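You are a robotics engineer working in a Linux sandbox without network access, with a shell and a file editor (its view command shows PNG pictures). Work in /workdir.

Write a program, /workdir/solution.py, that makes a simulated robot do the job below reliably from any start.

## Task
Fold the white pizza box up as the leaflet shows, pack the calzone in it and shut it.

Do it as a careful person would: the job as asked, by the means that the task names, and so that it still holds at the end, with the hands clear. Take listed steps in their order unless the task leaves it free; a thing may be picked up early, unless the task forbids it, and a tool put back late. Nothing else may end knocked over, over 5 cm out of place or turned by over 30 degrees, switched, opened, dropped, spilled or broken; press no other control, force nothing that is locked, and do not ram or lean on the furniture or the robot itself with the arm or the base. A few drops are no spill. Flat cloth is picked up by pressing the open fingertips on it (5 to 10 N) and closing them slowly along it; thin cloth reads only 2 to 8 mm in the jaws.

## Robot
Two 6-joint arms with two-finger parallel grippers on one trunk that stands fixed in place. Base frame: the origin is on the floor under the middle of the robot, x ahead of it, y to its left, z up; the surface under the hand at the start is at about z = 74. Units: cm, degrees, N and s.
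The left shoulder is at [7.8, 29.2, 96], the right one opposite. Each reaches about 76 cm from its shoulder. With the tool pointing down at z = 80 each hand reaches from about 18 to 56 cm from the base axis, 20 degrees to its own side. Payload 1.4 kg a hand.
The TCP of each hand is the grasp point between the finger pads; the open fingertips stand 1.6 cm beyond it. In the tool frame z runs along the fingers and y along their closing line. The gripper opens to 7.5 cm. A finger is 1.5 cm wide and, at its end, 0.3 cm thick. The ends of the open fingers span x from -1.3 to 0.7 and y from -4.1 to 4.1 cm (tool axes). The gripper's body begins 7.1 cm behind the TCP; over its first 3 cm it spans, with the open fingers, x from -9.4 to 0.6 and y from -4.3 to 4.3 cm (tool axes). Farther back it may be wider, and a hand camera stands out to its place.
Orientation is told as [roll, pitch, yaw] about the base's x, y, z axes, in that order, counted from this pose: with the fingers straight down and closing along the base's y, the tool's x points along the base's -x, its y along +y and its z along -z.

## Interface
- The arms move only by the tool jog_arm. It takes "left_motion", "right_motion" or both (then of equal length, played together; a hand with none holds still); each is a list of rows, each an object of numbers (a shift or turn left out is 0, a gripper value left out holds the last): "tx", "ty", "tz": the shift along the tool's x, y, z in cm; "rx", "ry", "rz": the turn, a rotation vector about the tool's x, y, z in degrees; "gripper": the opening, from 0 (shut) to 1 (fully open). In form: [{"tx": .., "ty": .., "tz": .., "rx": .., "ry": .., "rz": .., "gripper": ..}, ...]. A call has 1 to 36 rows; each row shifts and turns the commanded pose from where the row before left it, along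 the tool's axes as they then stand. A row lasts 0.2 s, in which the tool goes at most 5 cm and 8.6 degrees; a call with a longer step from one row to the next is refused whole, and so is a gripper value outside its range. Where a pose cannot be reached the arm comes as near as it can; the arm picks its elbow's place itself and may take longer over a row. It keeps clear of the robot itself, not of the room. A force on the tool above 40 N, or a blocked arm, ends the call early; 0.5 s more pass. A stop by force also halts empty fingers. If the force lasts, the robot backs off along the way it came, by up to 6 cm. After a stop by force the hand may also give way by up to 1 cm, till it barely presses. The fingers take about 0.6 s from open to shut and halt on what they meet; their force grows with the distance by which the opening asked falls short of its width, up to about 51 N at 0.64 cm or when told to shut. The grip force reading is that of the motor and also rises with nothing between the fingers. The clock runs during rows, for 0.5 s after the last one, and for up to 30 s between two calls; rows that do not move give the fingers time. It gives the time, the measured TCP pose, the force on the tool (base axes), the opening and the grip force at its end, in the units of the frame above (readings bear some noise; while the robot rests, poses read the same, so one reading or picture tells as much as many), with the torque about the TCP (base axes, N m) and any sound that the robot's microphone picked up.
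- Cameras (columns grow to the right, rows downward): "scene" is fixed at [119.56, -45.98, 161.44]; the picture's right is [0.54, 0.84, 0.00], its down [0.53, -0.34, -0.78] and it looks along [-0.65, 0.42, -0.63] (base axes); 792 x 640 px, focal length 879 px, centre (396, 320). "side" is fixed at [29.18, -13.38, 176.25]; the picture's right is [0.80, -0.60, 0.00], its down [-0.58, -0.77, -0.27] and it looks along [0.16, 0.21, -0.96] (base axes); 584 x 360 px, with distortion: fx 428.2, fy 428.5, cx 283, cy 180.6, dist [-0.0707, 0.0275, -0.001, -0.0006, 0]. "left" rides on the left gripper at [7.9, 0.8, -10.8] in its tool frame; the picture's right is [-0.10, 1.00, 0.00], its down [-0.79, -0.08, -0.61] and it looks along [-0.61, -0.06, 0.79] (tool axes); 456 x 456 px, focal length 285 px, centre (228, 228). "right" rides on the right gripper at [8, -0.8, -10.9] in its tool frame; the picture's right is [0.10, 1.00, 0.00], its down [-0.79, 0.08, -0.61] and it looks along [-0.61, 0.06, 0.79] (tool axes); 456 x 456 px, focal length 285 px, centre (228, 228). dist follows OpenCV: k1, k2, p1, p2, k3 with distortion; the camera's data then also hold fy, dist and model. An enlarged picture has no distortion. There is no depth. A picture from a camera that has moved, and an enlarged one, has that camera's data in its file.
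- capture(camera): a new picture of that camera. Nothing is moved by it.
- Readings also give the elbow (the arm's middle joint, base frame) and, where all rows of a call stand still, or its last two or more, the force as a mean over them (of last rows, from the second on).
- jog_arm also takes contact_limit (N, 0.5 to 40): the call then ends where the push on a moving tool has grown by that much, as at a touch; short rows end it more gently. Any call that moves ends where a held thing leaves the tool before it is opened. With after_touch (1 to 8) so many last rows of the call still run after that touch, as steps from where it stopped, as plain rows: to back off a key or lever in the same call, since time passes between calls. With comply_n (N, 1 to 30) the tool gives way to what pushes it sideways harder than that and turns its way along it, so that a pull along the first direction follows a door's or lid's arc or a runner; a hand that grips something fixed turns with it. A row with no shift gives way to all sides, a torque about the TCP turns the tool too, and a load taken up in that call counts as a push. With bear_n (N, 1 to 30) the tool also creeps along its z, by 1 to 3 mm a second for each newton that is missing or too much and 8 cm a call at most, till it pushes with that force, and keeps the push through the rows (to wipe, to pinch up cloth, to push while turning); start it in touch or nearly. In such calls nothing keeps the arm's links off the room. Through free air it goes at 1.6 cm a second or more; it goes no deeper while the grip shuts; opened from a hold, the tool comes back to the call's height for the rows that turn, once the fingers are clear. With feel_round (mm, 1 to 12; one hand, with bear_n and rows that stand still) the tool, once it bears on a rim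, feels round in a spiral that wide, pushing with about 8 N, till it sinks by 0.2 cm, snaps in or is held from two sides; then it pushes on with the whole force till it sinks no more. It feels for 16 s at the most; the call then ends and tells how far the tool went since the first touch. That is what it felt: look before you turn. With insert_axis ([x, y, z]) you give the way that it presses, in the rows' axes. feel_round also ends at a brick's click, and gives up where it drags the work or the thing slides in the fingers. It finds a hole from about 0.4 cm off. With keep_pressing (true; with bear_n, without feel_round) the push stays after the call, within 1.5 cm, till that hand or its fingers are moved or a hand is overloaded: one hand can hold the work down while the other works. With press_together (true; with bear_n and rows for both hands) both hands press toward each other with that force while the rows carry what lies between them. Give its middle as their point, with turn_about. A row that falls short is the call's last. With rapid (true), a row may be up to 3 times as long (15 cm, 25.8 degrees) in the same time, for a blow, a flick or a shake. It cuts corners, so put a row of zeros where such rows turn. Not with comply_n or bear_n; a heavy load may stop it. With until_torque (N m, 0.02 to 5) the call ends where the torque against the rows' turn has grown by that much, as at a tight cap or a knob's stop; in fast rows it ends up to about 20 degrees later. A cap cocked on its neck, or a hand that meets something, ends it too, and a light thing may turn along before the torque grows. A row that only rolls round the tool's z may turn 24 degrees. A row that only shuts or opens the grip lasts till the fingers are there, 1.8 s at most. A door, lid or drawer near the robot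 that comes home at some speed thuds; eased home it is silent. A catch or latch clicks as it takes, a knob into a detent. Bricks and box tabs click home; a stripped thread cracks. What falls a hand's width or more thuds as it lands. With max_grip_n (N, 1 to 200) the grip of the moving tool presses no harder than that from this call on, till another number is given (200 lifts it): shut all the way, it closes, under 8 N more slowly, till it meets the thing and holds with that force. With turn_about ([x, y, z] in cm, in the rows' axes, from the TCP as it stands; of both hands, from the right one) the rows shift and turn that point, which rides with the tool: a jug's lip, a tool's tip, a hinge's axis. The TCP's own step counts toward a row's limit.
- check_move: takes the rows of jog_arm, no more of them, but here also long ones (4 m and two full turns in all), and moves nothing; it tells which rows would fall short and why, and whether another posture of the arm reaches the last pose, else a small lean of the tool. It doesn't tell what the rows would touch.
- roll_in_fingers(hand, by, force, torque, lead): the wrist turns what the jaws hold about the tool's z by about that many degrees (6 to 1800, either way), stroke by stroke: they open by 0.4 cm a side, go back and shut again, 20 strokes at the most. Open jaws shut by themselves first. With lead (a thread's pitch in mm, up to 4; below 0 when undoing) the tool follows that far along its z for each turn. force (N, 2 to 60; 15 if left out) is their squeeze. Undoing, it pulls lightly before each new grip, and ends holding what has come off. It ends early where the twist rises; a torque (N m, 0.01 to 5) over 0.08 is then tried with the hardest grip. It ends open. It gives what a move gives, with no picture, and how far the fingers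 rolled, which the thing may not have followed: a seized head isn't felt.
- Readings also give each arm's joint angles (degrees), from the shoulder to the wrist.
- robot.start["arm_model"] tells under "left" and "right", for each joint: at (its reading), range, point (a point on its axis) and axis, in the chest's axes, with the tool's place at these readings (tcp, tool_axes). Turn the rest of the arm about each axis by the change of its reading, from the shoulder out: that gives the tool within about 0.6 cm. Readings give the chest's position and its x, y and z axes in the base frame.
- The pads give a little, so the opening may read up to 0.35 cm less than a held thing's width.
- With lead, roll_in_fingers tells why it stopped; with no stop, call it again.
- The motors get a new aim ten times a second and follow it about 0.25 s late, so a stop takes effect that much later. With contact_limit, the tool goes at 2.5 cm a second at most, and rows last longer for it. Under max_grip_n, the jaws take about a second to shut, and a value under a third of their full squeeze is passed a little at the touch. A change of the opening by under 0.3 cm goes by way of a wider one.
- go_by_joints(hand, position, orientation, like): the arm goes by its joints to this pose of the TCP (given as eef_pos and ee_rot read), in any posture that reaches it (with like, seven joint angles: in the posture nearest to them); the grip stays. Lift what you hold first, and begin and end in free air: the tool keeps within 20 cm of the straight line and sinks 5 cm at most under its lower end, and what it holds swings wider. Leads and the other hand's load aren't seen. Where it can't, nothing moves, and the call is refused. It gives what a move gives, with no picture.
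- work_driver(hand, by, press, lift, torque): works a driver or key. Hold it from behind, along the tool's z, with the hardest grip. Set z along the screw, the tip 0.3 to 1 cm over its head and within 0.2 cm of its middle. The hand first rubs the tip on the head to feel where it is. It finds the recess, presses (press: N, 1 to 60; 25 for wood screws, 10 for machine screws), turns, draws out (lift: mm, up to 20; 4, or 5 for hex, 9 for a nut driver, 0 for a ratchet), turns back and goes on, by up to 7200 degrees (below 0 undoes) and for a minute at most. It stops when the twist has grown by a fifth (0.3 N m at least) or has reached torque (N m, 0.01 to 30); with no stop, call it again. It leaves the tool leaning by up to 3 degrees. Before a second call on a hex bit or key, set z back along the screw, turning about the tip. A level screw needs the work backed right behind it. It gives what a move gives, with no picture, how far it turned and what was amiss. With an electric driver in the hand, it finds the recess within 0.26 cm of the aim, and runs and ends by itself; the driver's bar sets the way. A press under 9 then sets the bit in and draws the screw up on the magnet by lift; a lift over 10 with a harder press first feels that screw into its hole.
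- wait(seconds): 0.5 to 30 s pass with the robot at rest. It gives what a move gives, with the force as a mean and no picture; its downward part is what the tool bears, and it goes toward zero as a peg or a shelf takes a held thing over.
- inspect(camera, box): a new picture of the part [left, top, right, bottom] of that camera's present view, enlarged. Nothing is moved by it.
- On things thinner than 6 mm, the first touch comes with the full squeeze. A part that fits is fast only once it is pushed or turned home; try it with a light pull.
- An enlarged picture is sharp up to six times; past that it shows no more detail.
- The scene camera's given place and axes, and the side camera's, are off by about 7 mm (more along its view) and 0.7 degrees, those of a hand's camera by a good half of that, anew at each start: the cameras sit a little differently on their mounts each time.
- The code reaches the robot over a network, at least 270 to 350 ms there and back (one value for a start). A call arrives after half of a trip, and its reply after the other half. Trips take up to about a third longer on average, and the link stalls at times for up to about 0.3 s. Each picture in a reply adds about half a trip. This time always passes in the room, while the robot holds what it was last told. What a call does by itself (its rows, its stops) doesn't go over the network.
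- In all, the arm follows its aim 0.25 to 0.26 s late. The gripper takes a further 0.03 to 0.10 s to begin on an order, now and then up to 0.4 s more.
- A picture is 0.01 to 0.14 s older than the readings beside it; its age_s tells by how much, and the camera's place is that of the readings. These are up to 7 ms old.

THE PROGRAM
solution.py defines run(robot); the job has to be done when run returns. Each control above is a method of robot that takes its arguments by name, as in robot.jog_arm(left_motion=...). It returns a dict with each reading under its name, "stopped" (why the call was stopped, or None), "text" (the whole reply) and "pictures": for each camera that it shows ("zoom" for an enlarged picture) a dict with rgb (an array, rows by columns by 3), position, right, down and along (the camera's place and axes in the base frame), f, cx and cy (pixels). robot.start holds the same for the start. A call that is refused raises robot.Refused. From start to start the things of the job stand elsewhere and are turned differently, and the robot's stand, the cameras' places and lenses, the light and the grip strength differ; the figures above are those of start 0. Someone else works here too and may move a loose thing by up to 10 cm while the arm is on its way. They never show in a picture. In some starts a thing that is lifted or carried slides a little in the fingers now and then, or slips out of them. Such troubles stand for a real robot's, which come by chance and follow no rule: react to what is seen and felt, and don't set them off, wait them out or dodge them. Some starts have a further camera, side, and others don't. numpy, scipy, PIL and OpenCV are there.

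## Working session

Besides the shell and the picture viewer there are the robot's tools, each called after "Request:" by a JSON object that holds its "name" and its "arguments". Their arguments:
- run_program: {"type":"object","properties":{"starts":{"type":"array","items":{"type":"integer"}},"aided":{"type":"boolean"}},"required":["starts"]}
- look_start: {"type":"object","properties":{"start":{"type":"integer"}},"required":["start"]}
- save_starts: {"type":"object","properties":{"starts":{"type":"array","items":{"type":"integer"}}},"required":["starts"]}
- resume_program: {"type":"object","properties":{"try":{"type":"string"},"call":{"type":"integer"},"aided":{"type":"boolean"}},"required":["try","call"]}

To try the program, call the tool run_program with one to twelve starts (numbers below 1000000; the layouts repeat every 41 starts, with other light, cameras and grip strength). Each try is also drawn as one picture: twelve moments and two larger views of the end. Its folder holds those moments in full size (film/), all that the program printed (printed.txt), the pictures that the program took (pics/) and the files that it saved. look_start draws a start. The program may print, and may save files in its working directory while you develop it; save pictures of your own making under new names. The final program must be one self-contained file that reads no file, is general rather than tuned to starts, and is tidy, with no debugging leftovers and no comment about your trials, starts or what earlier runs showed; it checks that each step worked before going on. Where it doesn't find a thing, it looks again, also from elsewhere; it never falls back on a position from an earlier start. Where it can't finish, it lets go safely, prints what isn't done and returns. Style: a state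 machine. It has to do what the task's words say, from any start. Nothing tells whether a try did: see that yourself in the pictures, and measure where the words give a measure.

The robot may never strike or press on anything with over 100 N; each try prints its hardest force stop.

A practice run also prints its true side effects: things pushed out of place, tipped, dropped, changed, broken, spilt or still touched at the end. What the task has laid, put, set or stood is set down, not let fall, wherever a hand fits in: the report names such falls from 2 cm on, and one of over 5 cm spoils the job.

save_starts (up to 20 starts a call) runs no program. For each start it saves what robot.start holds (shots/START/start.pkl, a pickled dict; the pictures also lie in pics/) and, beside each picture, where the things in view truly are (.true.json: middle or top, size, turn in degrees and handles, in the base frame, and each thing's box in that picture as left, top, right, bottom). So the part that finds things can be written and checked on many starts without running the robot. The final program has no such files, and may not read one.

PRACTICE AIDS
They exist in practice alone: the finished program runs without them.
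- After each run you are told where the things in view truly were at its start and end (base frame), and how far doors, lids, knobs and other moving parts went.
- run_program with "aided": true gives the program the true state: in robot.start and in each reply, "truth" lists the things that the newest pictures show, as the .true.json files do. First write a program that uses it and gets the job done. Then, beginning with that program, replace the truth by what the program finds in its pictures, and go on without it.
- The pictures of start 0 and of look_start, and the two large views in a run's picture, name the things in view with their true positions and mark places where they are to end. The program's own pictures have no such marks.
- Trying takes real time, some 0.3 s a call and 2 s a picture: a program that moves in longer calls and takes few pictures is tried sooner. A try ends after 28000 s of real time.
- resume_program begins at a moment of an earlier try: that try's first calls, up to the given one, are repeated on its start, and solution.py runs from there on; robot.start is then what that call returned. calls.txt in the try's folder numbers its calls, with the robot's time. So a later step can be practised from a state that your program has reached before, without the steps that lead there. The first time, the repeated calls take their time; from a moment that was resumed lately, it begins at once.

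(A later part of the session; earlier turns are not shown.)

```bash
cd /workdir && cat src/j_work.py
```

```text
# ---------------------------------------------------------------- looking and doing

LOOKOUTS = np.array([(swing, -22, 100, 85, 90, 0) for swing in (0, -40, -20, 20)], float)
# The line of sight, in a hand camera's axes, to the part of its picture that the fingers leave free.
FREE_SIGHT = unit([0, -0.36, 1])


def mirrored(q, hand):
    return q * [1 if hand == 'left' else -1, 1, 1, 1, 1, 1]


def shut_jaws(pose, gap=0.0):
    return pose._replace(gap=gap)


class Worker(Bench):
    """The bench with eyes: it finds things, and aims each stroke by what it sees just before."""

    def __init__(self, robot):
        super().__init__(Hands(robot))
        self.eyes = Eyes(self.hands)
        self.contents = []

    def lookout(self, posture):
        """Both arms go to a posture that is high and near their shoulders; gives their pictures from there."""
        paths = {hand: [Pose(*arm.pose(q), JAWS, NO_FORCE) for q in np.linspace(self.hands.joints(hand), mirrored(posture, hand), 9)[1:]]
                 for hand, arm in self.arms.items()}
        trouble = self.hands.play(paths, 4.5)
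        if trouble:
            raise Trouble(f'the arms were stopped: {trouble}')
        for hand in HANDS:
            self.hands.settle(hand)
        return [self.eyes.take(hand) for hand in HANDS]

    def outlooks(self, hand, targets, distances, most=40):
        """Plans for a hand to have one of the targets in the free part of its camera's picture."""
        axes = attitudes((0, 20, 40), 8, 12)
        position, camera = self.eyes.mounted(hand, np.zeros(3), axes)
        tips = np.array([target - position - camera @ FREE_SIGHT * distance for target in targets for distance in distances])
        axes = np.tile(axes, (len(tips), 1, 1))
        tips = tips.reshape(-1, 3)
        high = tips[:, 2] > TABLE + HOVER
        ways = Ways(tips[high, None], axes[high, None], np.zeros(1), np.zeros((1, 3)), self.random.random(high.sum()))
        room = [block._replace(half=block.half + 2) for block in self.things + self.box.blocks()]
        return feasible(self.arms[hand], ways, room, [], most=most)

    def in_sight(self, plan, points):
        """Which of these points the camera has in the free part of its picture at a plan's start."""
        position, axes = self.eyes.mounted(plan.hand, *plan.path[0][:2])
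        local = (points - position) @ axes
        x, y = (local[:, :2] / np.maximum(local[:, 2:], 0.01)).T
        return (np.abs(x) < 0.76) & (y > -0.76) & (y < np.minimum(np.abs(x) - 0.25, 0.3))

    def view_from_elsewhere(self, box, names, views):
        """A hand's picture of some panels, from another side than these views."""
        target = np.concatenate([box.outline(name) for name in names]).mean(0)
        sides = unit(np.array([view.position for view in views if view.camera in HANDS] + [target - Z]) - target)

        def merit(plan):
            position = self.eyes.mounted(plan.hand, *plan.path[0][:2])[0]
            edges = edges_of(box, position, NAMES if 'base' in names else names)
            return (np.sqrt(edges.weights @ self.in_sight(plan, edges.points)) * min(1 - (sides @ unit(position - target)).max(), 0.15)
                    / (1 + np.abs(plan.q[0] - self.hands.joints(plan.hand)).max() / 200))

        plans = [plan for hand in HANDS for plan in self.outlooks(hand, [target], (22, 30), 25)]
        if not plans:
            raise Trouble('no hand can look at the box')
        plan = max(plans, key=merit)
        self.approach(plan)
        return self.eyes.take(plan.hand, self.screens)

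    @property
    def screens(self):
        """What may stand between a camera and the box."""
        return leaflet_blocks(self.leaflet) + self.contents

    def fixed_views(self, box, margin):
        points = box.rim()
        return [self.eyes.take(camera, self.screens, points + unit(points - box.middle) * margin) for camera in self.eyes.fixed]

    def look(self, expected, loose=()):
        """Find the box, which should be as expected but for its loose creases; look from elsewhere until that is sure."""
        self.unpin()
        self.box = expected
        views = [self.eyes.take(hand, self.screens) for hand in HANDS] + self.fixed_views(expected, 3)
        fit = self.eyes.locate(views, expected, loose)
        if 'base' in fit.unsure:
            views = views[:2] + self.fixed_views(expected, 14)
            fit = self.eyes.search(views, expected, loose)
        for _ in range(3):
            if 'base' not in fit.unsure:
                self.box = fit.box
            if not fit.unsure:
                return
            views.append(self.view_from_elsewhere(self.box, fit.unsure, views))
            fit = self.eyes.search(views, expected, loose) if 'base' in fit.unsure else self.eyes.locate(views, expected, loose, fit.box)
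        if 'base' in fit.unsure:
            raise Trouble('the box is not to be seen')
        self.box = fit.box

    def aim(self, plan, ways):
        """With a hand at a plan's start, see that the box is still there; gives the plan's path for the box as it is."""
        def changed(fit):
            change = np.abs(numbers_of(fit.box) - numbers_of(self.box))
            return 'base' in fit.unsure or change.max() > 15 or np.linalg.norm(change[:2]) > 1.5

        views = [self.eyes.take(plan.hand, self.screens)]
        fit = self.eyes.locate(views, self.box, shift=0.4)
        if fit.unsure or changed(fit):
            views += [self.eyes.take(OTHER[plan.hand], self.screens)] + self.fixed_views(self.box, 3)
            fit = self.eyes.locate(views, self.box, shift=0.4)
        if changed(fit):
            raise Trouble('the box is not as it was')
        self.box = fit.box
        view, first = views[0], plan.path[1]
        astray = view.slack[3:] + np.cross(np.radians(view.slack[:3]), first.tip - view.pivot)
        return nearest_path(ways(self.box), first, -astray)

    def arrange(self, rate):
        """Take the box, if need be, to a place for which rate(box, limit) is low."""
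        for _ in range(3):
            goal = self.better_place(rate)
            if not goal:
                return
            for _ in range(5):
                if self.move_box(Roads(self.box, self.things, self.on_table).to(goal)):
                    break
            if rate(self.box, np.inf) < EASY + 2:
                return

    def move_box(self, road):
        """Take the box along a road as far as one hold allows. Tells whether that was all the way."""
        for count in range(min(len(road), 14), 1, -1):
            plans = self.carry_plans(road[:count]) or self.slide_plans(road[:count])
            if plans and max(plan.cost for plan in plans) < 3 + 12 / count:
                (self.slide if len(plans) > 1 else self.carry)(plans)
                self.look(road[count - 1])
                return count == len(road)
        if len(road) > 1:
            raise Trouble('the arms cannot move the box from there')
        return True

    def carry(self, plans):
        plan, = plans
        self.make_way(plan)
        self.approach(plan)
        self.hold_wall(plan.hand, self.aim(plan, self.carried(plan)))

    def hold_wall(self, hand, path):
        """Grip a standing wall, take it along a path and let go of it."""
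        self.hands.move(hand, path[1:2], 2)
        self.hands.move(hand, path[2:3] * 5 + path[3:-2], 1.5, max_grip_n=30)
        self.hands.move(hand, path[-2:-1] * 4 + path[-1:], 2)
        self.hands.settle(hand)

    def carried(self, plan):
        """A plan's ways as they are for a box that lies a little differently."""
        middle = self.box.middle
        return lambda box: plan.ways._replace(tips=plan.ways.tips + box.middle - middle)

    def slide(self, plans):
        hands = self.hands
        self.make_way(plans[0])
        for plan in plans:
            self.approach(plan)
        self.aim(plans[0], self.carried(plans[0]))
        for part, pace in ((slice(1, 2), 3), (slice(2, 4), 1.5), (None, 0), (slice(-2, None), 3)):
            if part is None:
                hands.track({plan.hand: with_drag(plan.path[3:-2]) for plan in plans}, free=Z)
            elif hands.play({plan.hand: plan.path[part] for plan in plans}, pace):
                raise Trouble('sliding the box was stopped')
            if pace == 3:
                for hand in HANDS:
                    hands.settle(hand)

    def begin(self, stroke, *later):
        """Get ready for stroke(box): the box within reach for it and later ones, one hand holding it if need be.

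        Gives the other hand, which is then at the stroke's start, its path, and the path of the one that holds.
        """
        hands, held = self.hands, None
        self.arrange(partial(self.rate, (stroke, *later)))
        _, work, pin = self.choose(stroke(self.box))
        if work is None:
            raise Trouble('the arms do not reach there')
        self.make_way(pin or work)
        if pin:
            self.approach(pin)
            pin.path = held = self.aim(pin, lambda box: stroke(box).pins)
            hands.move(pin.hand, held[1:2])
            hands.settle(pin.hand)
            self.pin = pin
            hands.move(pin.hand, held[2:4], 1.5)
        self.approach(work)
        return work.hand, self.aim(work, lambda box: stroke(box).ways), held

    def come_down(self, hand, path):
        self.hands.move(hand, path[1:2])
        self.hands.settle(hand)

    def break_crease(self, name):
        """Pinch a flat panel's edge up."""
        hands = self.hands
        hand, path, _ = self.begin(partial(pinch, name=name))
        self.come_down(hand, path)
        hands.move(hand, [path[2], path[3], path[3]], 1.0)
        hands.move(hand, [shut_jaws(pose) for pose in path[3:4] * 5 + path[4:8]], 1.5, max_grip_n=14)
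        hands.move(hand, [path[7]._replace(force=path[7].force * 0.3)] * 5 + path[8:], 2.5, max_grip_n=FULL_GRIP)
        hands.settle(hand)
        self.look(self.box.folded({name: 22}), [name])

    def sweep(self, stroke, name, hold, rest):
        """Fold a panel well past where it is to rest, hold it there, and let it spring back."""
        hands = self.hands
        hand, path, _ = self.begin(stroke)
        self.come_down(hand, path)
        hands.move(hand, path[2:5], 1.0)
        hands.track({hand: path[5:]})
        hands.wait(hold)
        back = [pose._replace(force=NO_FORCE, tip=pose.tip - unit(pose.force) * 0.3) for pose in path[:6:-1]]
        hands.move(hand, back + path[:1], 1.8)
        hands.settle(hand)
        self.look(self.box.folded({name: rest}), carried_by(name))

    def let_go(self):
        """Take both hands out of whatever they are in, and up."""
        for hand in sorted(HANDS, key=lambda hand: bool(self.pin and self.pin.hand == hand)):
            gap = self.hands.opening(hand)
            self.hands.settle(hand, gap + 1.5 if gap > 0.15 else 0)
            here = self.hands.goal[hand]
            rise = TABLE + HOVER + 1.5 - here.tip[2]
            if rise > 2:
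                out = here._replace(tip=here.tip - here.axes[:, 2] * min(rise, 3))
                self.hands.play({hand: [here] * 4 + [out, out._replace(tip=np.r_[out.tip[:2], here.tip[2] + rise])]}, 2, max_grip_n=FULL_GRIP)
                self.hands.settle(hand)
        self.pin = None


def nearest_path(ways, pose, shift):
    """Of some ways, the one whose second pose is nearest to this, shifted."""
    axes = np.broadcast_to(ways.axes, ways.tips.shape + (3,))
    k = np.argmin(np.linalg.norm(ways.tips[:, 1] - pose.tip, axis=-1) + 10 * np.linalg.norm(axes[:, 1] - pose.axes, axis=(1, 2)))
    return [Pose(*pose) for pose in zip(ways.tips[k] + shift, axes[k], ways.gaps, ways.forces)]
```

```bash
cd /workdir && cat src/k_job.py
```

```text
# ---------------------------------------------------------------- the job

EARS = [f'{side} {end} ear' for end in ENDS for side in SIDES]
WINGS = [f'{side} lid wing' for side in SIDES]
SIDE_WALLS = [f'{side} side' for side in SIDES]
RAISED = {'front wall': 51, 'wall top': 3, 'inner wall': 27}
SPRUNG = {'front wall': 52, 'wall top': 36, 'inner wall': 76}
SHUT = {'back wall': 88, 'lid': 93, 'lid flap': 86, **dict.fromkeys(WINGS, 90)}
CREASED = 18
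SOFT_GRIP = 5
# What each state is to bring about, and how often it may be entered.
STATES = {
    'survey': ('finding the blank, the leaflet and the board', 3),
    'calibrate': ('measuring the arms against the blank', 3),
    'crease_front': ('creasing the inner wall', 9),
    'raise_sides': ('raising the side walls', 20),
    'fold_ears': ('folding the ears in', 16),
    'square_sides': ('setting the side walls upright', 8),
    'raise_front': ('raising the front wall', 8),
    'roll_front': ('rolling the inner wall in and latching it', 9),
    'fold_flap': ('folding the flap of the lid', 10),
    'fold_wings': ('folding the wings of the lid', 22),
    'raise_lid': ('raising the back wall and the lid', 7),
    'pack': ('packing the calzone', 9),
    'shut_lid': ('shutting the lid', 7),
    'finish': ('clearing the hands', 3),
    'recover': ('getting clear and finding the box again', 25)}


class Job(Worker):
    """The state machine. Each state takes one step, looks at the outcome and names the state that follows."""

    def __init__(self, robot):
        super().__init__(robot)
        self.views, self.strokes, self.interrupted = [], Counter(), 'survey'

    def run(self, state='survey'):
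        visits = Counter()
        while state:
            visits[state] += 1
            if visits[state] > STATES[state][1]:
                return self.give_up(self.interrupted if state == 'recover' else state)
            try:
                following = getattr(self, state)()
            except (Trouble, self.hands.robot.Refused) as trouble:
                print(f'Trouble while {STATES[state][0]}: {trouble}')
                self.interrupted = self.interrupted if state == 'recover' else state
                self.whim += 0.7
                following = 'recover'
            if 'recover' not in (state, following):
                self.whim = 0.0
            state = following
        print('The box is folded, the calzone is in it and the lid is shut.')

    def give_up(self, state):
        with suppress(Trouble, self.hands.robot.Refused):
            self.let_go()
        left = list(STATES)[list(STATES).index(state):-2] or [state]
        print('Not done: ' + '; '.join(STATES[name][0] for name in left) + '.')

    def recover(self):
        self.let_go()
        if self.edge:
            self.look(self.box)
        return self.interrupted

    def survey(self):
        """Find the blank and what stands round it, from more lookouts if the first are not enough."""
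        views = []
        for k, posture in enumerate(LOOKOUTS):
            views += self.lookout(posture)
            if k in (0, 3):
                views += [self.eyes.take(camera) for camera in self.eyes.fixed]
            self.box = self.eyes.find_blank(views) if k else None
            if self.box and self.find_things(views):
                self.views = views
                return 'calibrate'
        raise Trouble('they are not all to be seen')

    def find_things(self, views):
        views = [view.without(map(self.box.outline, NAMES)) for view in views]
        self.leaflet, self.board = find_leaflet(views), find_board(views)
        return self.leaflet is not None and self.board is not None

    def calibrate(self):
        """Each hand looks at the blank from many sides, which tells how its arm and its camera err."""
        views, targets = self.views, self.box.at(np.array([0, -9, 9, 0, 0]), np.array([0, 0, 0, -12, 18]))
        points = edges_of(self.box, self.box.middle + Z * 99).points
        for hand in HANDS:
            plans = [plan for plan in self.outlooks(hand, targets, (24, 32), 300) if self.in_sight(plan, points).sum() > 70]
            for plan in tour(plans, self.hands.joints(hand), 8):
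                with suppress(Trouble):
                    self.approach(plan)
                    views.append(self.eyes.take(hand, self.screens))
                    self.box = self.eyes.align(views, views[-1:], self.box)
                    for each in HANDS:
                        self.hands.settle(each)
        views = [view for view in views if self.eyes.shows(view, self.box)]
        if min(sum(view.camera == hand for view in views) for hand in HANDS) < 4 or not self.find_things(views):
            return 'survey'
        self.box = self.eyes.align(views, [], self.box)
        self.edge = find_edge([view.without(map(self.box.outline, NAMES), self.things) for view in views], self.box, self.leaflet[2] + 90)
        self.views = []
        return 'crease_front' if self.edge else 'survey'

    def crease_front(self):
        """The inner wall's edge is bent up now, while a hand still has room to pinch it."""
        if sum(self.box.angles[name] for name in FRONT) > CREASED:
            return 'raise_sides'
        self.break_crease('inner wall')
        return 'crease_front'

    def wanting(self, names, angle, ease):
        """Those of these creases that are not folded far enough; each stroke on one lowers the demand."""
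        return [name for name in names if self.box.angles[name] < angle - ease * min(self.strokes[name], 3)]

    def raise_sides(self):
        for name in self.wanting(SIDE_WALLS, 86, 4)[:1]:
            if self.box.angles[name] < CREASED:
                self.break_crease(name)
            else:
                self.sweep(partial(side_sweep, name=name, top=158 + 4 * min(self.strokes[name], 2)), name, 25, 89)
                self.strokes[name] += 1
            return 'raise_sides'
        return 'fold_ears'

    def fold_ears(self):
        names, hands = self.wanting(EARS, 88, 3), self.hands
        if not names:
            return 'square_sides'
        name = min(names, key=lambda name: self.choose(ear_sweep(self.box, name))[0])
        hand, path, _ = self.begin(partial(ear_sweep, name=name))
        self.come_down(hand, path)
        hands.move(hand, path[2:4], 1.0)
        hands.track({hand: path[4:-2]}, 4)
        hands.wait(15)
        hands.move(hand, path[-2:], 1.5)
        hands.settle(hand)
        self.strokes[name] += 1
        self.look(self.box.folded({name: 92}), [PANELS[name].parent, name])
        return 'fold_ears'

    def square_sides(self):
        """A side wall that leans out holds its ear too high for the inner wall to roll over it."""
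        for name in SIDE_WALLS:
            if self.box.angles[name] < 84 - 6 * self.strokes['upright', name]:
                hand, path, _ = self.begin(partial(uprighting, name=name))
                self.hold_wall(hand, path)
                self.strokes['upright', name] += 1
                self.look(self.box.folded({name: 87}), [name])
                return 'square_sides'
        return 'raise_front'

    def raise_front(self):
        hands = self.hands
        if self.box.angles['front wall'] > 35:
            return 'roll_front'
        hand, path, _ = self.begin(front_raise, lambda box: front_roll(box.folded(RAISED)))
        self.come_down(hand, path)
        hands.move(hand, path[2:5], 1.0)
        hands.track({hand: path[5:]})
        hands.wait(10)
        end = path[-1]._replace(force=NO_FORCE)
        hands.move(hand, [end._replace(tip=end.tip + Z * up - self.box.v * out) for up, out in ((1.5, 1), (3, 4), (3, 8))], 1.5)
        hands.settle(hand)
        self.look(self.box.folded(RAISED), ['front wall'])
        return 'raise_front'

    def roll_front(self):
        """Roll the inner wall in, squeeze the double wall flat, and press on its top until the tabs click home."""
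        hands = self.hands
        if self.box.latched:
            return 'fold_flap'
        hand, path, _ = self.begin(front_roll)
        wall, clicks = path[-1], hands.clicks
        self.come_down(hand, path)
        hands.move(hand, path[2:4], 1.0)
        hands.track({hand: path[4:6]}, 6)
        hands.track({hand: path[6:-2]}, 8, free=self.box.v, max_grip_n=25)
        for lean, down in ((0, 20), (-10, 22), (-18, 25), (0, 28)):
            if hands.opening(hand) > 3.2 or hands.clicks >= clicks + 2:
                break
            grip = wall._replace(axes=turn(self.box.u, lean) @ wall.axes, force=NO_FORCE)
            hands.move(hand, [shut_jaws(grip, hands.opening(hand) + 0.4)] * 4 * bool(lean) + [grip] * 7, max_grip_n=FULL_GRIP)
            if hands.opening(hand) < 1.25:
                pressing = wall._replace(force=-Z * down, spot=HEEL)
                hands.move(hand, [pressing] * 6, max_grip_n=4)
                hands.move(hand, [shut_jaws(pressing, 1.3)] * 6)
        loose = wall._replace(gap=hands.opening(hand) + 2, force=NO_FORCE, tip=wall.tip + Z)
        hands.move(hand, [loose] * 4 + [loose._replace(tip=wall.tip + Z * HOVER)], max_grip_n=FULL_GRIP)
        hands.settle(hand)
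        if hands.clicks >= clicks + 2:
            self.look(self.box.folded(LATCHED))
        else:
            self.look(self.box.folded(LATCHED if hands.clicks > clicks else SPRUNG), ['front wall'])
        return 'roll_front' if self.box.latched else 'square_sides'

    def flap_wanting(self):
        return self.wanting(['lid flap'], 54, 3)

    def fold_flap(self):
        """The flap is folded only part of the way, as its spring is what holds the lid shut."""
        if self.box.angles['lid flap'] < CREASED:
            self.break_crease('lid flap')
        elif self.flap_wanting():
            self.sweep(partial(lid_sweep, name='lid flap', top=113 + 5 * min(self.strokes['lid flap'], 3)), 'lid flap', 3, 62)
            self.strokes['lid flap'] += 1
        else:
            return 'fold_wings'
        return 'fold_flap'

    def fold_wings(self):
        names = self.wanting(WINGS, 86, 2)
        if not names:
            return 'fold_flap' if self.flap_wanting() else 'raise_lid'
        name = max(names, key=self.box.angles.get)
        if self.box.angles[name] < CREASED:
            self.break_crease(name)
        else:
            self.sweep(partial(lid_sweep, name=name, top=150 + 6 * min(self.strokes[name], 2)), name, 10 + 10 * min(self.strokes[name], 2), 89)
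            self.strokes[name] += 1
        return 'fold_wings'

    def raise_lid(self):
        hands = self.hands
        if self.box.slope > 8:
            return 'pack'
        hand, path, _ = self.begin(hoist)
        hands.move(hand, path[1:2], 2)
        hands.move(hand, path[2:3] * 5, max_grip_n=12)
        hands.move(hand, [pose._replace(force=Z * 2) for pose in path[3:-2]], 1.5)
        hands.wait(8)
        hands.move(hand, path[-4:-6:-1], 1.5)
        loose = shut_jaws(path[-5], 2.5)
        hands.move(hand, [loose] * 4 + [loose._replace(tip=loose.tip + Z * 8)], max_grip_n=FULL_GRIP)
        hands.settle(hand)
        self.look(self.box.folded({'back wall': 14, 'lid': -2.5}), ['back wall'])
        return 'raise_lid'

    def see_calzone(self, views, near, span):
        """Where the calzone lies, on the board, on the table or in the box; None if these views do not show it."""
        place = find_calzone(views, near, span)
        if place is None:
            return None
        foot = np.r_[place[:2], TABLE]
        in_box = np.abs((foot - self.box.middle) @ self.box.axes).max() < 8
        return Lie(foot + Z * (CARD if in_box else BOARD * (block_gap(foot, board_blocks(self.board)[:1]) < 0)), place[2])

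    def locate_calzone(self):
        """Find the calzone with the fixed cameras or from the lookouts, then from close above."""
        views = [self.eyes.take(camera) for camera in (*self.eyes.fixed, *HANDS)]
        calzone = self.see_calzone(views, (self.board + self.box.middle) / 2, 32)
        if calzone is None:
            for hand in HANDS:
                self.travel(hand, mirrored(LOOKOUTS[2], hand), JAWS)
            views = [self.eyes.take(camera) for camera in (*self.eyes.fixed, *HANDS)]
            calzone = self.see_calzone(views, (self.board + self.box.middle) / 2, 32)
        if calzone is None:
            raise Trouble('the calzone is not to be seen')
        board = find_board(views, self.board, 14)
        self.board = self.board if board is None else board
        return self.see_calzone(views, calzone.foot, 2) or calzone

    def pack_plans(self, calzone, box):
        """The cost of packing the calzone in a box, and the best plans to pick it up and to put it down."""
        best, beside = (np.inf, None, None), [board_blocks(self.board)[0], calzone_block(calzone)]
        for arm in self.arms.values():
            for pick in feasible(arm, pick_ways(calzone), leaflet_blocks(self.leaflet), box.blocks(), beside, 6):
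                for put in feasible(arm, put_ways(box, pick.path[2], calzone), leaflet_blocks(self.leaflet), box.blocks(), most=1):
                    best = min(best, (pick.cost / 3 + put.cost, pick, put), key=lambda plans: plans[0])
        return best

    def pack(self):
        hands = self.hands
        calzone = self.locate_calzone()
        if np.abs((calzone.foot - self.box.middle) @ self.box.axes).max() < 4.5:
            self.contents = [calzone_block(calzone)]
            return 'shut_lid'
        self.arrange(lambda box, _: self.pack_plans(calzone, box)[0])
        _, pick, put = self.pack_plans(calzone, self.box)
        if pick is None:
            raise Trouble('no arm reaches both the calzone and the box')
        hand = pick.hand
        self.make_way(pick)
        self.make_way(put)
        self.approach(pick)
        view = self.eyes.take(hand)
        rise = Z * board_rise(view, self.board)
        view.position = view.position - rise
        seen = self.see_calzone([view], calzone.foot, 4)
        if seen is None or np.linalg.norm(seen.foot - calzone.foot) > 3.5 or abs(wrap(seen.yaw - calzone.yaw, 180)) > 20:
            return 'pack'
        calzone = Lie(seen.foot, calzone.yaw + wrap(seen.yaw - calzone.yaw, 180) / 2)
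        path = nearest_path(pick_ways(calzone), pick.path[1], rise)
        self.come_down(hand, path)
        hands.track({hand: path[2:3]}, 3)
        grip = shut_jaws(hands.goal[hand])
        grip = grip._replace(force=grip.force - Z * 1.5)
        hands.move(hand, [shut_jaws(grip, JAWS)] * 3 + [grip] * 9, max_grip_n=SOFT_GRIP)
        hands.move(hand, [shut_jaws(path[3])], 1.5, max_grip_n=SOFT_GRIP)
        if hands.opening(hand) > 2:
            self.travel(hand, put.q[0], 0, SOFT_GRIP)
        if hands.opening(hand) > 2:
            path = nearest_path(put_ways(self.box, path[2]._replace(tip=path[2].tip - rise), calzone), put.path[1], 0)
            hands.move(hand, [shut_jaws(pose) for pose in path[1:3]], 1.5, max_grip_n=SOFT_GRIP)
            hands.move(hand, path[3:4] * 4 + path[4:], 2)
        hands.settle(hand)
        return 'pack'

    def shut_lid(self):
        """One hand brings the lid over from behind while the other tucks its flap in behind the front wall."""
        hands = self.hands
        if self.box.slope > 172:
            return 'finish'
        hand, path, tuck = self.begin(shut)
        tuck, other = tuck[4:], OTHER[hand]
        self.come_down(hand, path)
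        hands.move(hand, path[2:4], 1.0)
        hands.track({hand: path[4:-len(tuck)]}, 3)
        for k, (pushing, tucking) in enumerate(zip(path[-len(tuck):], tuck)):
            if k < 8:
                hands.track({hand: [pushing], other: [tucking]}, 3)
            else:
                hands.play({hand: [pushing] * 2, other: [tucking] * 2}, 1.5)
        self.pin = None
        for each in HANDS:
            hands.settle(each)
        hands.wait(10)
        self.contents = []
        self.look(self.box.folded(SHUT), ['back wall'])
        return 'shut_lid'

    def finish(self):
        for hand in HANDS:
            self.travel(hand, mirrored(PARKING[1], hand), 0)
        self.look(self.box, ['back wall'])
        return None if self.box.slope > 172 else 'shut_lid'


def tour(plans, start, count):
    """Some of the plans, with postures as unlike as can be, in an order that keeps the ways between them short."""
    postures, chosen = np.array([start] + [plan.q[0] for plan in plans]), [0]
    apart = np.linalg.norm((postures[:, None] - postures) * [1.5, 1.5, 1.5, 1, 1, 0.5], axis=-1)
    for _ in range(min(count, len(plans))):
        chosen.append(apart[chosen].min(0).argmax())
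    order = [chosen.pop(0)]
    while chosen:
        order.append(chosen.pop(apart[order[-1], chosen].argmin()))
    return [plans[k - 1] for k in order[1:]]


def run(robot):
    Job(robot).run()
```

```bash
cd /workdir && ls runs | tail -14; for s in 127 129 136; do echo == $s; grep shut_lid runs/087_start$s*/trace.txt | head -26 | cut -c1-230; done; cat ed.py
```

```text
086_start145
086_start147
087_start123
087_start124
087_start125
087_start127
087_start128
087_start129
087_start130
087_start135
087_start136
087_start142
087_start145
087_start147
== 127
829 shut_lid r goal(-0.2 -13.1 3.0) lag(-0.2 0.1 -0.2) rot(-0 0 -0) f(0 0 0) w0.00 | b(0.1 -0.1 0.3) 
831 shut_lid r goal(-0.2 -10.2 3.0) lag(0.4 -0.4 0.9) rot(-0 -1 -0) f(0 0 0) w0.00 | b(0.1 -0.1 0.3) 
838 shut_lid l goal(2.8 34.8 1.3) lag(-0.5 -0.1 -0.1) rot(0 0 -1) f(0 0 0) w0.00 | b(0.1 -0.1 0.3) 
840 shut_lid l goal(2.8 31.0 1.3) lag(0.4 0.0 0.3) rot(0 -1 0) f(0 0 0) w0.00 | bw15 b(0.1 -0.1 0.1) 
842 shut_lid l goal(2.8 29.8 5.1) lag(0.4 0.2 0.1) rot(1 0 0) f(0 -0 1) w0.00 | bw22 l-0 b(0.1 -0.1 0.1) 
844 shut_lid l goal(2.8 28.0 8.6) lag(0.1 0.0 0.1) rot(1 0 -0) f(0 0 2) w0.00 | bw29 l2 b(0.1 -0.1 -0.1) 
846 shut_lid l goal(2.8 25.6 11.7) lag(0.0 0.1 -0.1) rot(1 -0 -0) f(0 0 2) w0.00 | bw38 l4 b(0.1 -0.1 -0.3) 
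848 shut_lid l goal(2.8 22.8 14.4) lag(-0.1 -0.1 -0.0) rot(1 0 -0) f(0 1 2) w0.00 | bw45 l7 b(0.2 -0.2 -0.3) 
850 shut_lid l goal(2.8 19.4 16.6) lag(-0.1 -0.1 -0.0) rot(1 0 -0) f(0 0 2) w0.00 | bw53 l9 b(0.2 -0.2 -0.3) 
852 shut_lid l goal(2.8 15.8 18.1) lag(-0.0 0.2 -0.3) rot(1 1 0) f(0 -1 1) w0.00 | bw64 b(0.1 -0.3 -0.3) 
854 shut_lid l goal(2.8 12.5 19.0) lag(0.2 -0.2 -0.1) rot(1 0 -0) f(0 -1 0) w0.00 | bw73 b(0.0 -0.2 -0.1) 
856 shut_lid l goal(2.8 9.5 19.3) lag(0.2 0.1 -0.0) rot(0 0 -0) f(1 -1 -1) w0.00 | bw83 b(0.0 -0.2 -0.1) 
858 shut_lid l goal(2.8 7.0 19.2) lag(0.0 -0.1 -0.0) rot(0 0 -0) f(1 -1 -1) w0.00 | bw90 b(0.0 -0.2 -0.1) 
860 shut_lid l goal(2.8 4.5 18.5) lag(0.0 -0.4 -0.0) rot(-0 0 -0) f(1 -1 -1) w0.00 | l18 b(0.1 -0.3 -0.1) 
862 shut_lid l goal(2.8 2.2 17.5) lag(-0.1 -0.1 -0.0) rot(0 0 -0) f(1 -3 -2) w0.00 | l29 b(0.1 -0.3 -0.6) 
864 shut_lid l goal(2.8 0.2 16.0) lag(-0.1 -0.0 -0.1) rot(1 0 -0) f(1 -3 -2) w0.00 | l39 b(0.3 -0.4 -1.4) 
866 shut_lid l goal(2.8 -1.6 14.2) lag(-1.3 0.1 -1.8) rot(3 3 -1) f(1 -3 -3) w0.00 | b(1.5 -1.7 -11.5) 
868 shut_lid l goal(2.8 -1.6 14.2) lag(-1.2 0.1 -1.8) rot(3 2 -1) f(-0 -3 -3) w0.00 | b(1.5 -1.7 -11.5) 
870 shut_lid l goal(2.8 -1.6 14.2) lag(-1.3 0.2 -1.7) rot(3 2 -1) f(-0 -2 -3) w0.00 | b(1.5 -1.7 -11.7) 
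872 shut_lid l goal(2.8 -3.3 11.7) lag(-2.7 0.8 -4.0) rot(6 5 -2) f(-1 -2 -4) w0.00 | llw84 rlw84 b(3.2 -3.3 -24.6) 
874 shut_lid l goal(2.8 -3.3 11.7) lag(-2.7 0.8 -4.0) rot(6 5 -2) f(-1 -2 -4) w0.00 | rbe98 b(3.2 -3.3 -24.6) 
876 shut_lid l goal(2.8 -3.3 11.7) lag(-2.7 0.8 -4.0) rot(6 5 -2) f(-1 -2 -4) w0.00 | llw82 rlw83 rbe99 b(3.2 -3.4 -24.6) 
878 shut_lid l goal(2.8 -3.3 11.7) lag(-2.0 1.3 -3.7) rot(6 4 -1) f(-0 -1 -1) w0.00 r goal(-0.2 -11.8 6.7) lag(0.6 -0.1 1.2) rot(0 -1 1) f(0 0 0) w0.00 | b(1.8 -4.8 -27.2) 
880 shut_lid l goal(2.8 -3.3 11.7) lag(-1.6 1.6 -3.5) rot(6 4 -1) f(-1 -1 -4) w0.00 r goal(-0.2 -11.8 6.7) lag(0.1 -0.3 -0.0) rot(0 0 0) f(-1 -0 1) w0.00 | b(1.8 -4.8 -27.2) 
882 shut_lid l goal(2.8 -3.3 11.7) lag(-1.6 1.6 -3.4) rot(6 4 -1) f(-1 -1 -4) w0.00 r goal(-0.2 -11.8 6.7) lag(-0.0 -0.1 -0.2) rot(-0 0 0) f(-0 -1 1) w0.00 | b(1.8 -4.8 -27.2) 
884 shut_lid l goal(2.8 -3.3 11.7) lag(-1.6 1.6 -3.5) rot(6 3 -1) f(-0 -1 -1) w0.00 r goal(-0.2 -10.2 6.7) lag(0.5 -1.3 0.3) rot(-1 -1 -1) f(-0 1 0) w0.00 | rlw81 b(1.8 -4.8 -27.2) 
== 129
706 shut_lid r goal(-0.0 -13.1 3.2) lag(-0.1 0.0 -0.3) rot(-0 0 0) f(0 0 0) w0.00 | b(0.4 -0.3 -0.4) 
708 shut_lid r goal(-0.0 -10.2 3.2) lag(0.3 -0.0 0.7) rot(-1 -1 0) f(0 0 0) w0.00 | b(0.4 -0.3 -0.4) 
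715 shut_lid l goal(2.8 35.0 1.6) lag(-0.0 -0.2 0.1) rot(0 -0 -0) f(0 0 0) w0.00 | b(0.0 0.2 -0.3) 
717 shut_lid l goal(2.8 30.9 1.6) lag(0.1 0.0 0.2) rot(-0 -0 -0) f(0 0 0) w0.00 | lf61 b(0.0 0.2 -0.3) 
719 shut_lid l goal(2.8 29.7 5.4) lag(0.1 0.4 -0.0) rot(1 -0 -0) f(0 -0 1) w0.00 | bw24 l-1 lf59 b(0.0 0.2 -0.0) 
721 shut_lid l goal(2.8 27.9 8.9) lag(0.2 0.0 0.1) rot(0 -1 -0) f(0 1 2) w0.00 | bw31 l2 b(0.0 0.2 -0.0) 
723 shut_lid l goal(2.8 25.4 12.0) lag(0.0 -0.0 -0.0) rot(0 -0 -0) f(1 1 2) w0.00 | bw39 l4 b(0.0 0.2 -0.0) 
725 shut_lid l goal(2.8 22.5 14.6) lag(-0.0 0.0 -0.0) rot(-0 -0 -1) f(1 1 2) w0.00 | bw47 l7 b(0.0 0.2 -0.0) 
727 shut_lid l goal(2.8 19.2 16.7) lag(-0.2 -0.1 0.0) rot(-0 -0 -0) f(1 1 2) w0.00 | bw55 l9 b(0.0 0.2 -0.0) 
729 shut_lid l goal(2.8 15.5 18.2) lag(-0.1 -0.0 -0.3) rot(0 -0 -0) f(0 1 1) w0.00 | bw66 b(-0.1 0.2 -0.0) 
731 shut_lid l goal(2.8 12.2 19.0) lag(0.1 0.0 -0.1) rot(0 -0 -0) f(0 -0 0) w0.00 | b(-0.1 0.1 -0.3) 
733 shut_lid l goal(2.8 9.2 19.2) lag(-0.0 -0.0 -0.0) rot(-0 -0 -0) f(0 -0 -0) w0.00 | b(-0.1 0.1 -0.3) 
735 shut_lid l goal(2.8 6.7 19.0) lag(0.0 -0.1 0.1) rot(-0 -0 -0) f(0 -0 -0) w0.00 | l11 b(-0.1 0.1 -0.3) 
737 shut_lid l goal(2.8 4.3 18.3) lag(0.1 -0.2 0.1) rot(-1 -0 -0) f(0 -1 -1) w0.00 | l21 b(-0.1 0.1 -0.3) 
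739 shut_lid l goal(2.8 2.1 17.2) lag(0.1 -0.1 0.1) rot(-1 -1 -0) f(0 -1 -1) w0.00 | l31 b(-0.1 0.1 -0.5) 
741 shut_lid l goal(2.8 0.1 15.7) lag(-0.2 -0.2 -0.3) rot(0 -0 -0) f(0 -1 -1) w0.00 | l39 b(0.1 0.1 -0.2) tilt1 
743 shut_lid l goal(2.8 -1.6 14.0) lag(-0.6 0.2 -2.4) rot(3 0 -0) f(0 -2 -2) w0.00 | b(0.6 -0.6 -4.5) tilt5 
745 shut_lid l goal(2.8 -1.6 14.0) lag(-0.6 0.5 -2.5) rot(4 0 -0) f(-0 -3 -3) w0.00 | rlw84 rbe94 b(0.7 -0.7 -5.5) tilt6 
747 shut_lid l goal(2.8 -1.6 14.0) lag(-0.6 0.6 -2.5) rot(4 0 -0) f(-1 -2 -4) w0.00 | llw86 b(0.7 -0.7 -5.5) tilt6 
749 shut_lid l goal(2.8 -3.0 11.8) lag(-0.4 1.6 -5.4) rot(8 -1 1) f(-1 -2 -4) w0.00 | rbe97 b(0.6 -1.0 -5.5) tilt14 
751 shut_lid l goal(2.8 -3.0 11.8) lag(-0.5 1.7 -5.5) rot(9 -1 1) f(-0 -1 -4) w0.00 | llw83 rlw82 rbe100 b(0.7 -1.0 -5.5) tilt14 
753 shut_lid l goal(2.8 -3.0 11.8) lag(-0.5 1.8 -5.5) rot(9 -1 1) f(-0 -1 -4) w0.00 | llw82 rbe103 b(0.7 -1.0 -5.5) tilt14 
755 shut_lid l goal(2.8 -3.0 11.8) lag(-1.3 1.2 -4.1) rot(7 0 -0) f(0 -1 -1) w0.00 r goal(-0.4 -11.2 6.9) lag(1.2 1.4 2.2) rot(2 -3 1) f(0 0 0) w0.00 | wt86 iw94 lf47 b(1.4 -3.3 -15.5) tilt1 
757 shut_lid l goal(2.8 -3.0 11.8) lag(-0.9 1.5 -3.5) rot(6 1 -0) f(-1 -1 -4) w0.00 r goal(-0.4 -11.2 6.9) lag(-0.1 -0.6 0.2) rot(-1 -0 -0) f(0 1 3) w0.00 | b(0.9 -4.2 -14.5) 
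759 shut_lid l goal(2.8 -3.0 11.8) lag(-0.9 1.5 -3.5) rot(6 1 -0) f(-1 -1 -4) w0.00 r goal(-0.4 -11.2 6.9) lag(-0.1 -0.6 -0.1) rot(-2 0 0) f(-0 -0 3) w0.00 | b(0.9 -4.2 -14.5) 
761 shut_lid l goal(2.8 -3.0 11.8) lag(-1.0 1.5 -3.7) rot(7 0 -0) f(0 -1 -1) w0.00 r goal(-0.4 -9.5 6.9) lag(0.2 -0.5 0.5) rot(-1 -1 -0) f(-0 1 0) w0.00 | bw91 b(0.9 -4.2 -14.7) 
== 136
698 shut_lid r goal(-0.0 -13.0 3.2) lag(-0.3 -0.1 -0.3) rot(0 0 -0) f(0 0 0) w0.00 | b(0.2 0.0 -0.4) 
700 shut_lid r goal(-0.0 -10.1 3.2) lag(0.3 -0.1 0.6) rot(-0 -1 0) f(0 0 0) w0.00 | b(0.2 0.0 -0.4) 
704 shut_lid l goal(0.0 35.2 1.5) lag(0.1 -0.1 0.1) rot(0 0 -0) f(0 0 0) w0.00 | b(-0.1 0.3 -0.5) 
706 shut_lid l goal(0.0 30.7 1.5) lag(-0.0 0.2 0.1) rot(0 -1 -0) f(0 0 0) w0.00 | lf65 b(-0.2 -0.0 -0.8) 
708 shut_lid l goal(0.0 29.5 5.2) lag(-0.1 0.3 0.0) rot(0 -1 -1) f(0 -0 1) w0.00 | bw23 lf58 b(-0.2 -0.0 -0.8) 
710 shut_lid l goal(0.0 27.7 8.7) lag(-0.1 0.3 -0.0) rot(0 -1 -0) f(0 1 2) w0.00 | bw30 l2 b(-0.2 -0.0 -0.8) 
712 shut_lid l goal(0.0 25.3 11.9) lag(-0.1 0.1 0.1) rot(0 -1 -0) f(0 2 3) w0.00 | bw38 l4 b(-0.2 -0.0 -0.8) 
714 shut_lid l goal(0.0 22.4 14.5) lag(-0.2 0.0 -0.1) rot(-0 -1 -0) f(0 1 3) w0.00 | bw46 l6 b(-0.1 -0.0 -0.8) 
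716 shut_lid l goal(0.0 19.0 16.6) lag(0.0 0.1 -0.1) rot(0 -1 -0) f(-0 1 2) w0.00 | bw55 l9 b(-0.2 -0.0 -0.8) 
718 shut_lid l goal(0.0 15.5 18.1) lag(0.1 -0.1 -0.2) rot(0 -1 -0) f(-0 1 2) w0.00 | bw65 b(-0.2 -0.0 -0.5) 
720 shut_lid l goal(0.0 12.2 19.0) lag(0.1 -0.1 -0.1) rot(0 -1 -0) f(-0 0 1) w0.00 | bw75 b(-0.2 -0.0 -0.5) 
722 shut_lid l goal(0.0 9.2 19.2) lag(-0.0 0.0 -0.1) rot(-0 -1 -0) f(-0 0 0) w0.00 | bw84 b(-0.2 -0.0 -0.5) 
724 shut_lid l goal(0.0 6.7 19.0) lag(0.1 -0.1 0.1) rot(-0 -1 -0) f(-0 0 -0) w0.00 | bw90 b(-0.2 -0.0 -0.5) 
726 shut_lid l goal(0.0 4.3 18.3) lag(0.0 -0.4 0.1) rot(-0 -1 -0) f(0 -0 -0) w0.00 | l19 b(-0.2 -0.0 -0.5) 
728 shut_lid l goal(0.0 2.1 17.2) lag(-0.1 -0.2 0.0) rot(-0 -1 -0) f(-0 -1 -1) w0.00 | l30 b(-0.2 -0.0 -0.8) 
730 shut_lid l goal(0.0 0.2 15.8) lag(-0.0 -0.1 0.0) rot(-0 -1 0) f(-0 -1 -1) w0.00 | l40 b(-0.2 -0.0 -0.8) 
732 shut_lid l goal(0.0 -1.5 14.1) lag(0.0 0.1 0.2) rot(-0 -1 0) f(-0 -2 -1) w0.00 | l52 llw88 b(-0.2 -0.0 -0.8) 
734 shut_lid l goal(0.0 -3.0 11.7) lag(0.1 0.0 0.1) rot(0 -1 0) f(-0 -1 -1) w0.00 | l64 b(-0.2 -0.0 -0.8) 
736 shut_lid l goal(0.0 -3.0 11.7) lag(-0.0 0.1 0.2) rot(-0 -1 -0) f(-0 -1 -1) w0.00 r goal(-0.3 -11.3 6.9) lag(0.2 -0.2 0.6) rot(-1 -1 0) f(0 0 0) w0.00 | b(-0.1 -0.0 -0.9) 
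738 shut_lid l goal(0.0 -3.0 11.7) lag(-0.0 0.1 0.2) rot(-0 -1 -0) f(0 0 -0) w0.00 r goal(-0.3 -11.3 6.9) lag(-0.0 -0.0 0.1) rot(-1 -0 0) f(0 -1 2) w0.00 | b(-0.1 -0.0 -0.9) 
740 shut_lid l goal(0.0 -3.0 11.7) lag(-0.0 0.1 0.2) rot(-0 -1 -0) f(-0 -1 -1) w0.00 r goal(-0.3 -9.6 6.9) lag(0.1 -0.0 0.4) rot(-1 -1 0) f(0 1 0) w0.00 | lf62 b(-0.1 -0.0 -0.9) 
742 shut_lid l goal(0.0 -3.0 11.7) lag(0.0 0.1 0.1) rot(-0 -1 -0) f(-0 -1 -1) w0.00 r goal(-0.3 -8.4 6.9) lag(0.1 0.7 0.8) rot(-0 -1 0) f(0 2 0) w0.00 | lf69 b(-0.1 -0.0 -0.8) 
744 shut_lid l goal(0.0 -3.0 11.7) lag(0.0 -0.1 -0.0) rot(-0 -2 -0) f(0 -0 -1) w0.00 r goal(-0.3 -8.4 6.9) lag(0.0 0.3 0.7) rot(0 -1 0) f(-0 3 1) w0.00 | bw89 lf74 b(-0.1 -0.0 -0.8) 
746 shut_lid l goal(0.0 -3.0 11.7) lag(0.0 -0.1 -0.1) rot(-1 -2 -0) f(0 -0 -1) w0.00 r goal(-0.3 -8.4 6.9) lag(0.1 0.2 0.7) rot(-0 -1 0) f(-0 3 3) w0.00 | b(-0.1 -0.0 -0.8) 
748 shut_lid l goal(0.0 -3.1 11.5) lag(0.0 -0.2 -0.2) rot(-1 -2 -0) f(0 -1 -1) w0.00 r goal(-0.3 -7.4 6.9) lag(0.1 0.8 1.3) rot(1 -1 -0) f(0 2 0) w0.00 | lf85 b(-0.1 -0.0 -0.8) 
750 shut_lid l goal(0.0 -3.1 11.5) lag(0.0 -0.2 -0.3) rot(-1 -2 -0) f(-0 -2 -2) w0.00 r goal(-0.3 -7.4 6.9) lag(0.1 0.4 0.8) rot(0 -1 0) f(-0 3 3) w0.00 | lf92 b(-0.1 -0.0 -1.1) 
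def sub(file,old,new,count=1):
    file=file if '/' in file else 'src/'+file.replace('.py','')+'.py'
    s=open(file).read(); assert old in s,(file,old[:60]); open(file,'w').write(s.replace(old,new,count))
def cut(file,a,b,new):
    file=file if '/' in file else 'src/'+file.replace('.py','')+'.py'
    s=open(file).read(); i=s.index(a); j=s.index(b,i) if b else len(s); open(file,'w').write(s[:i]+new+s[j:])
```

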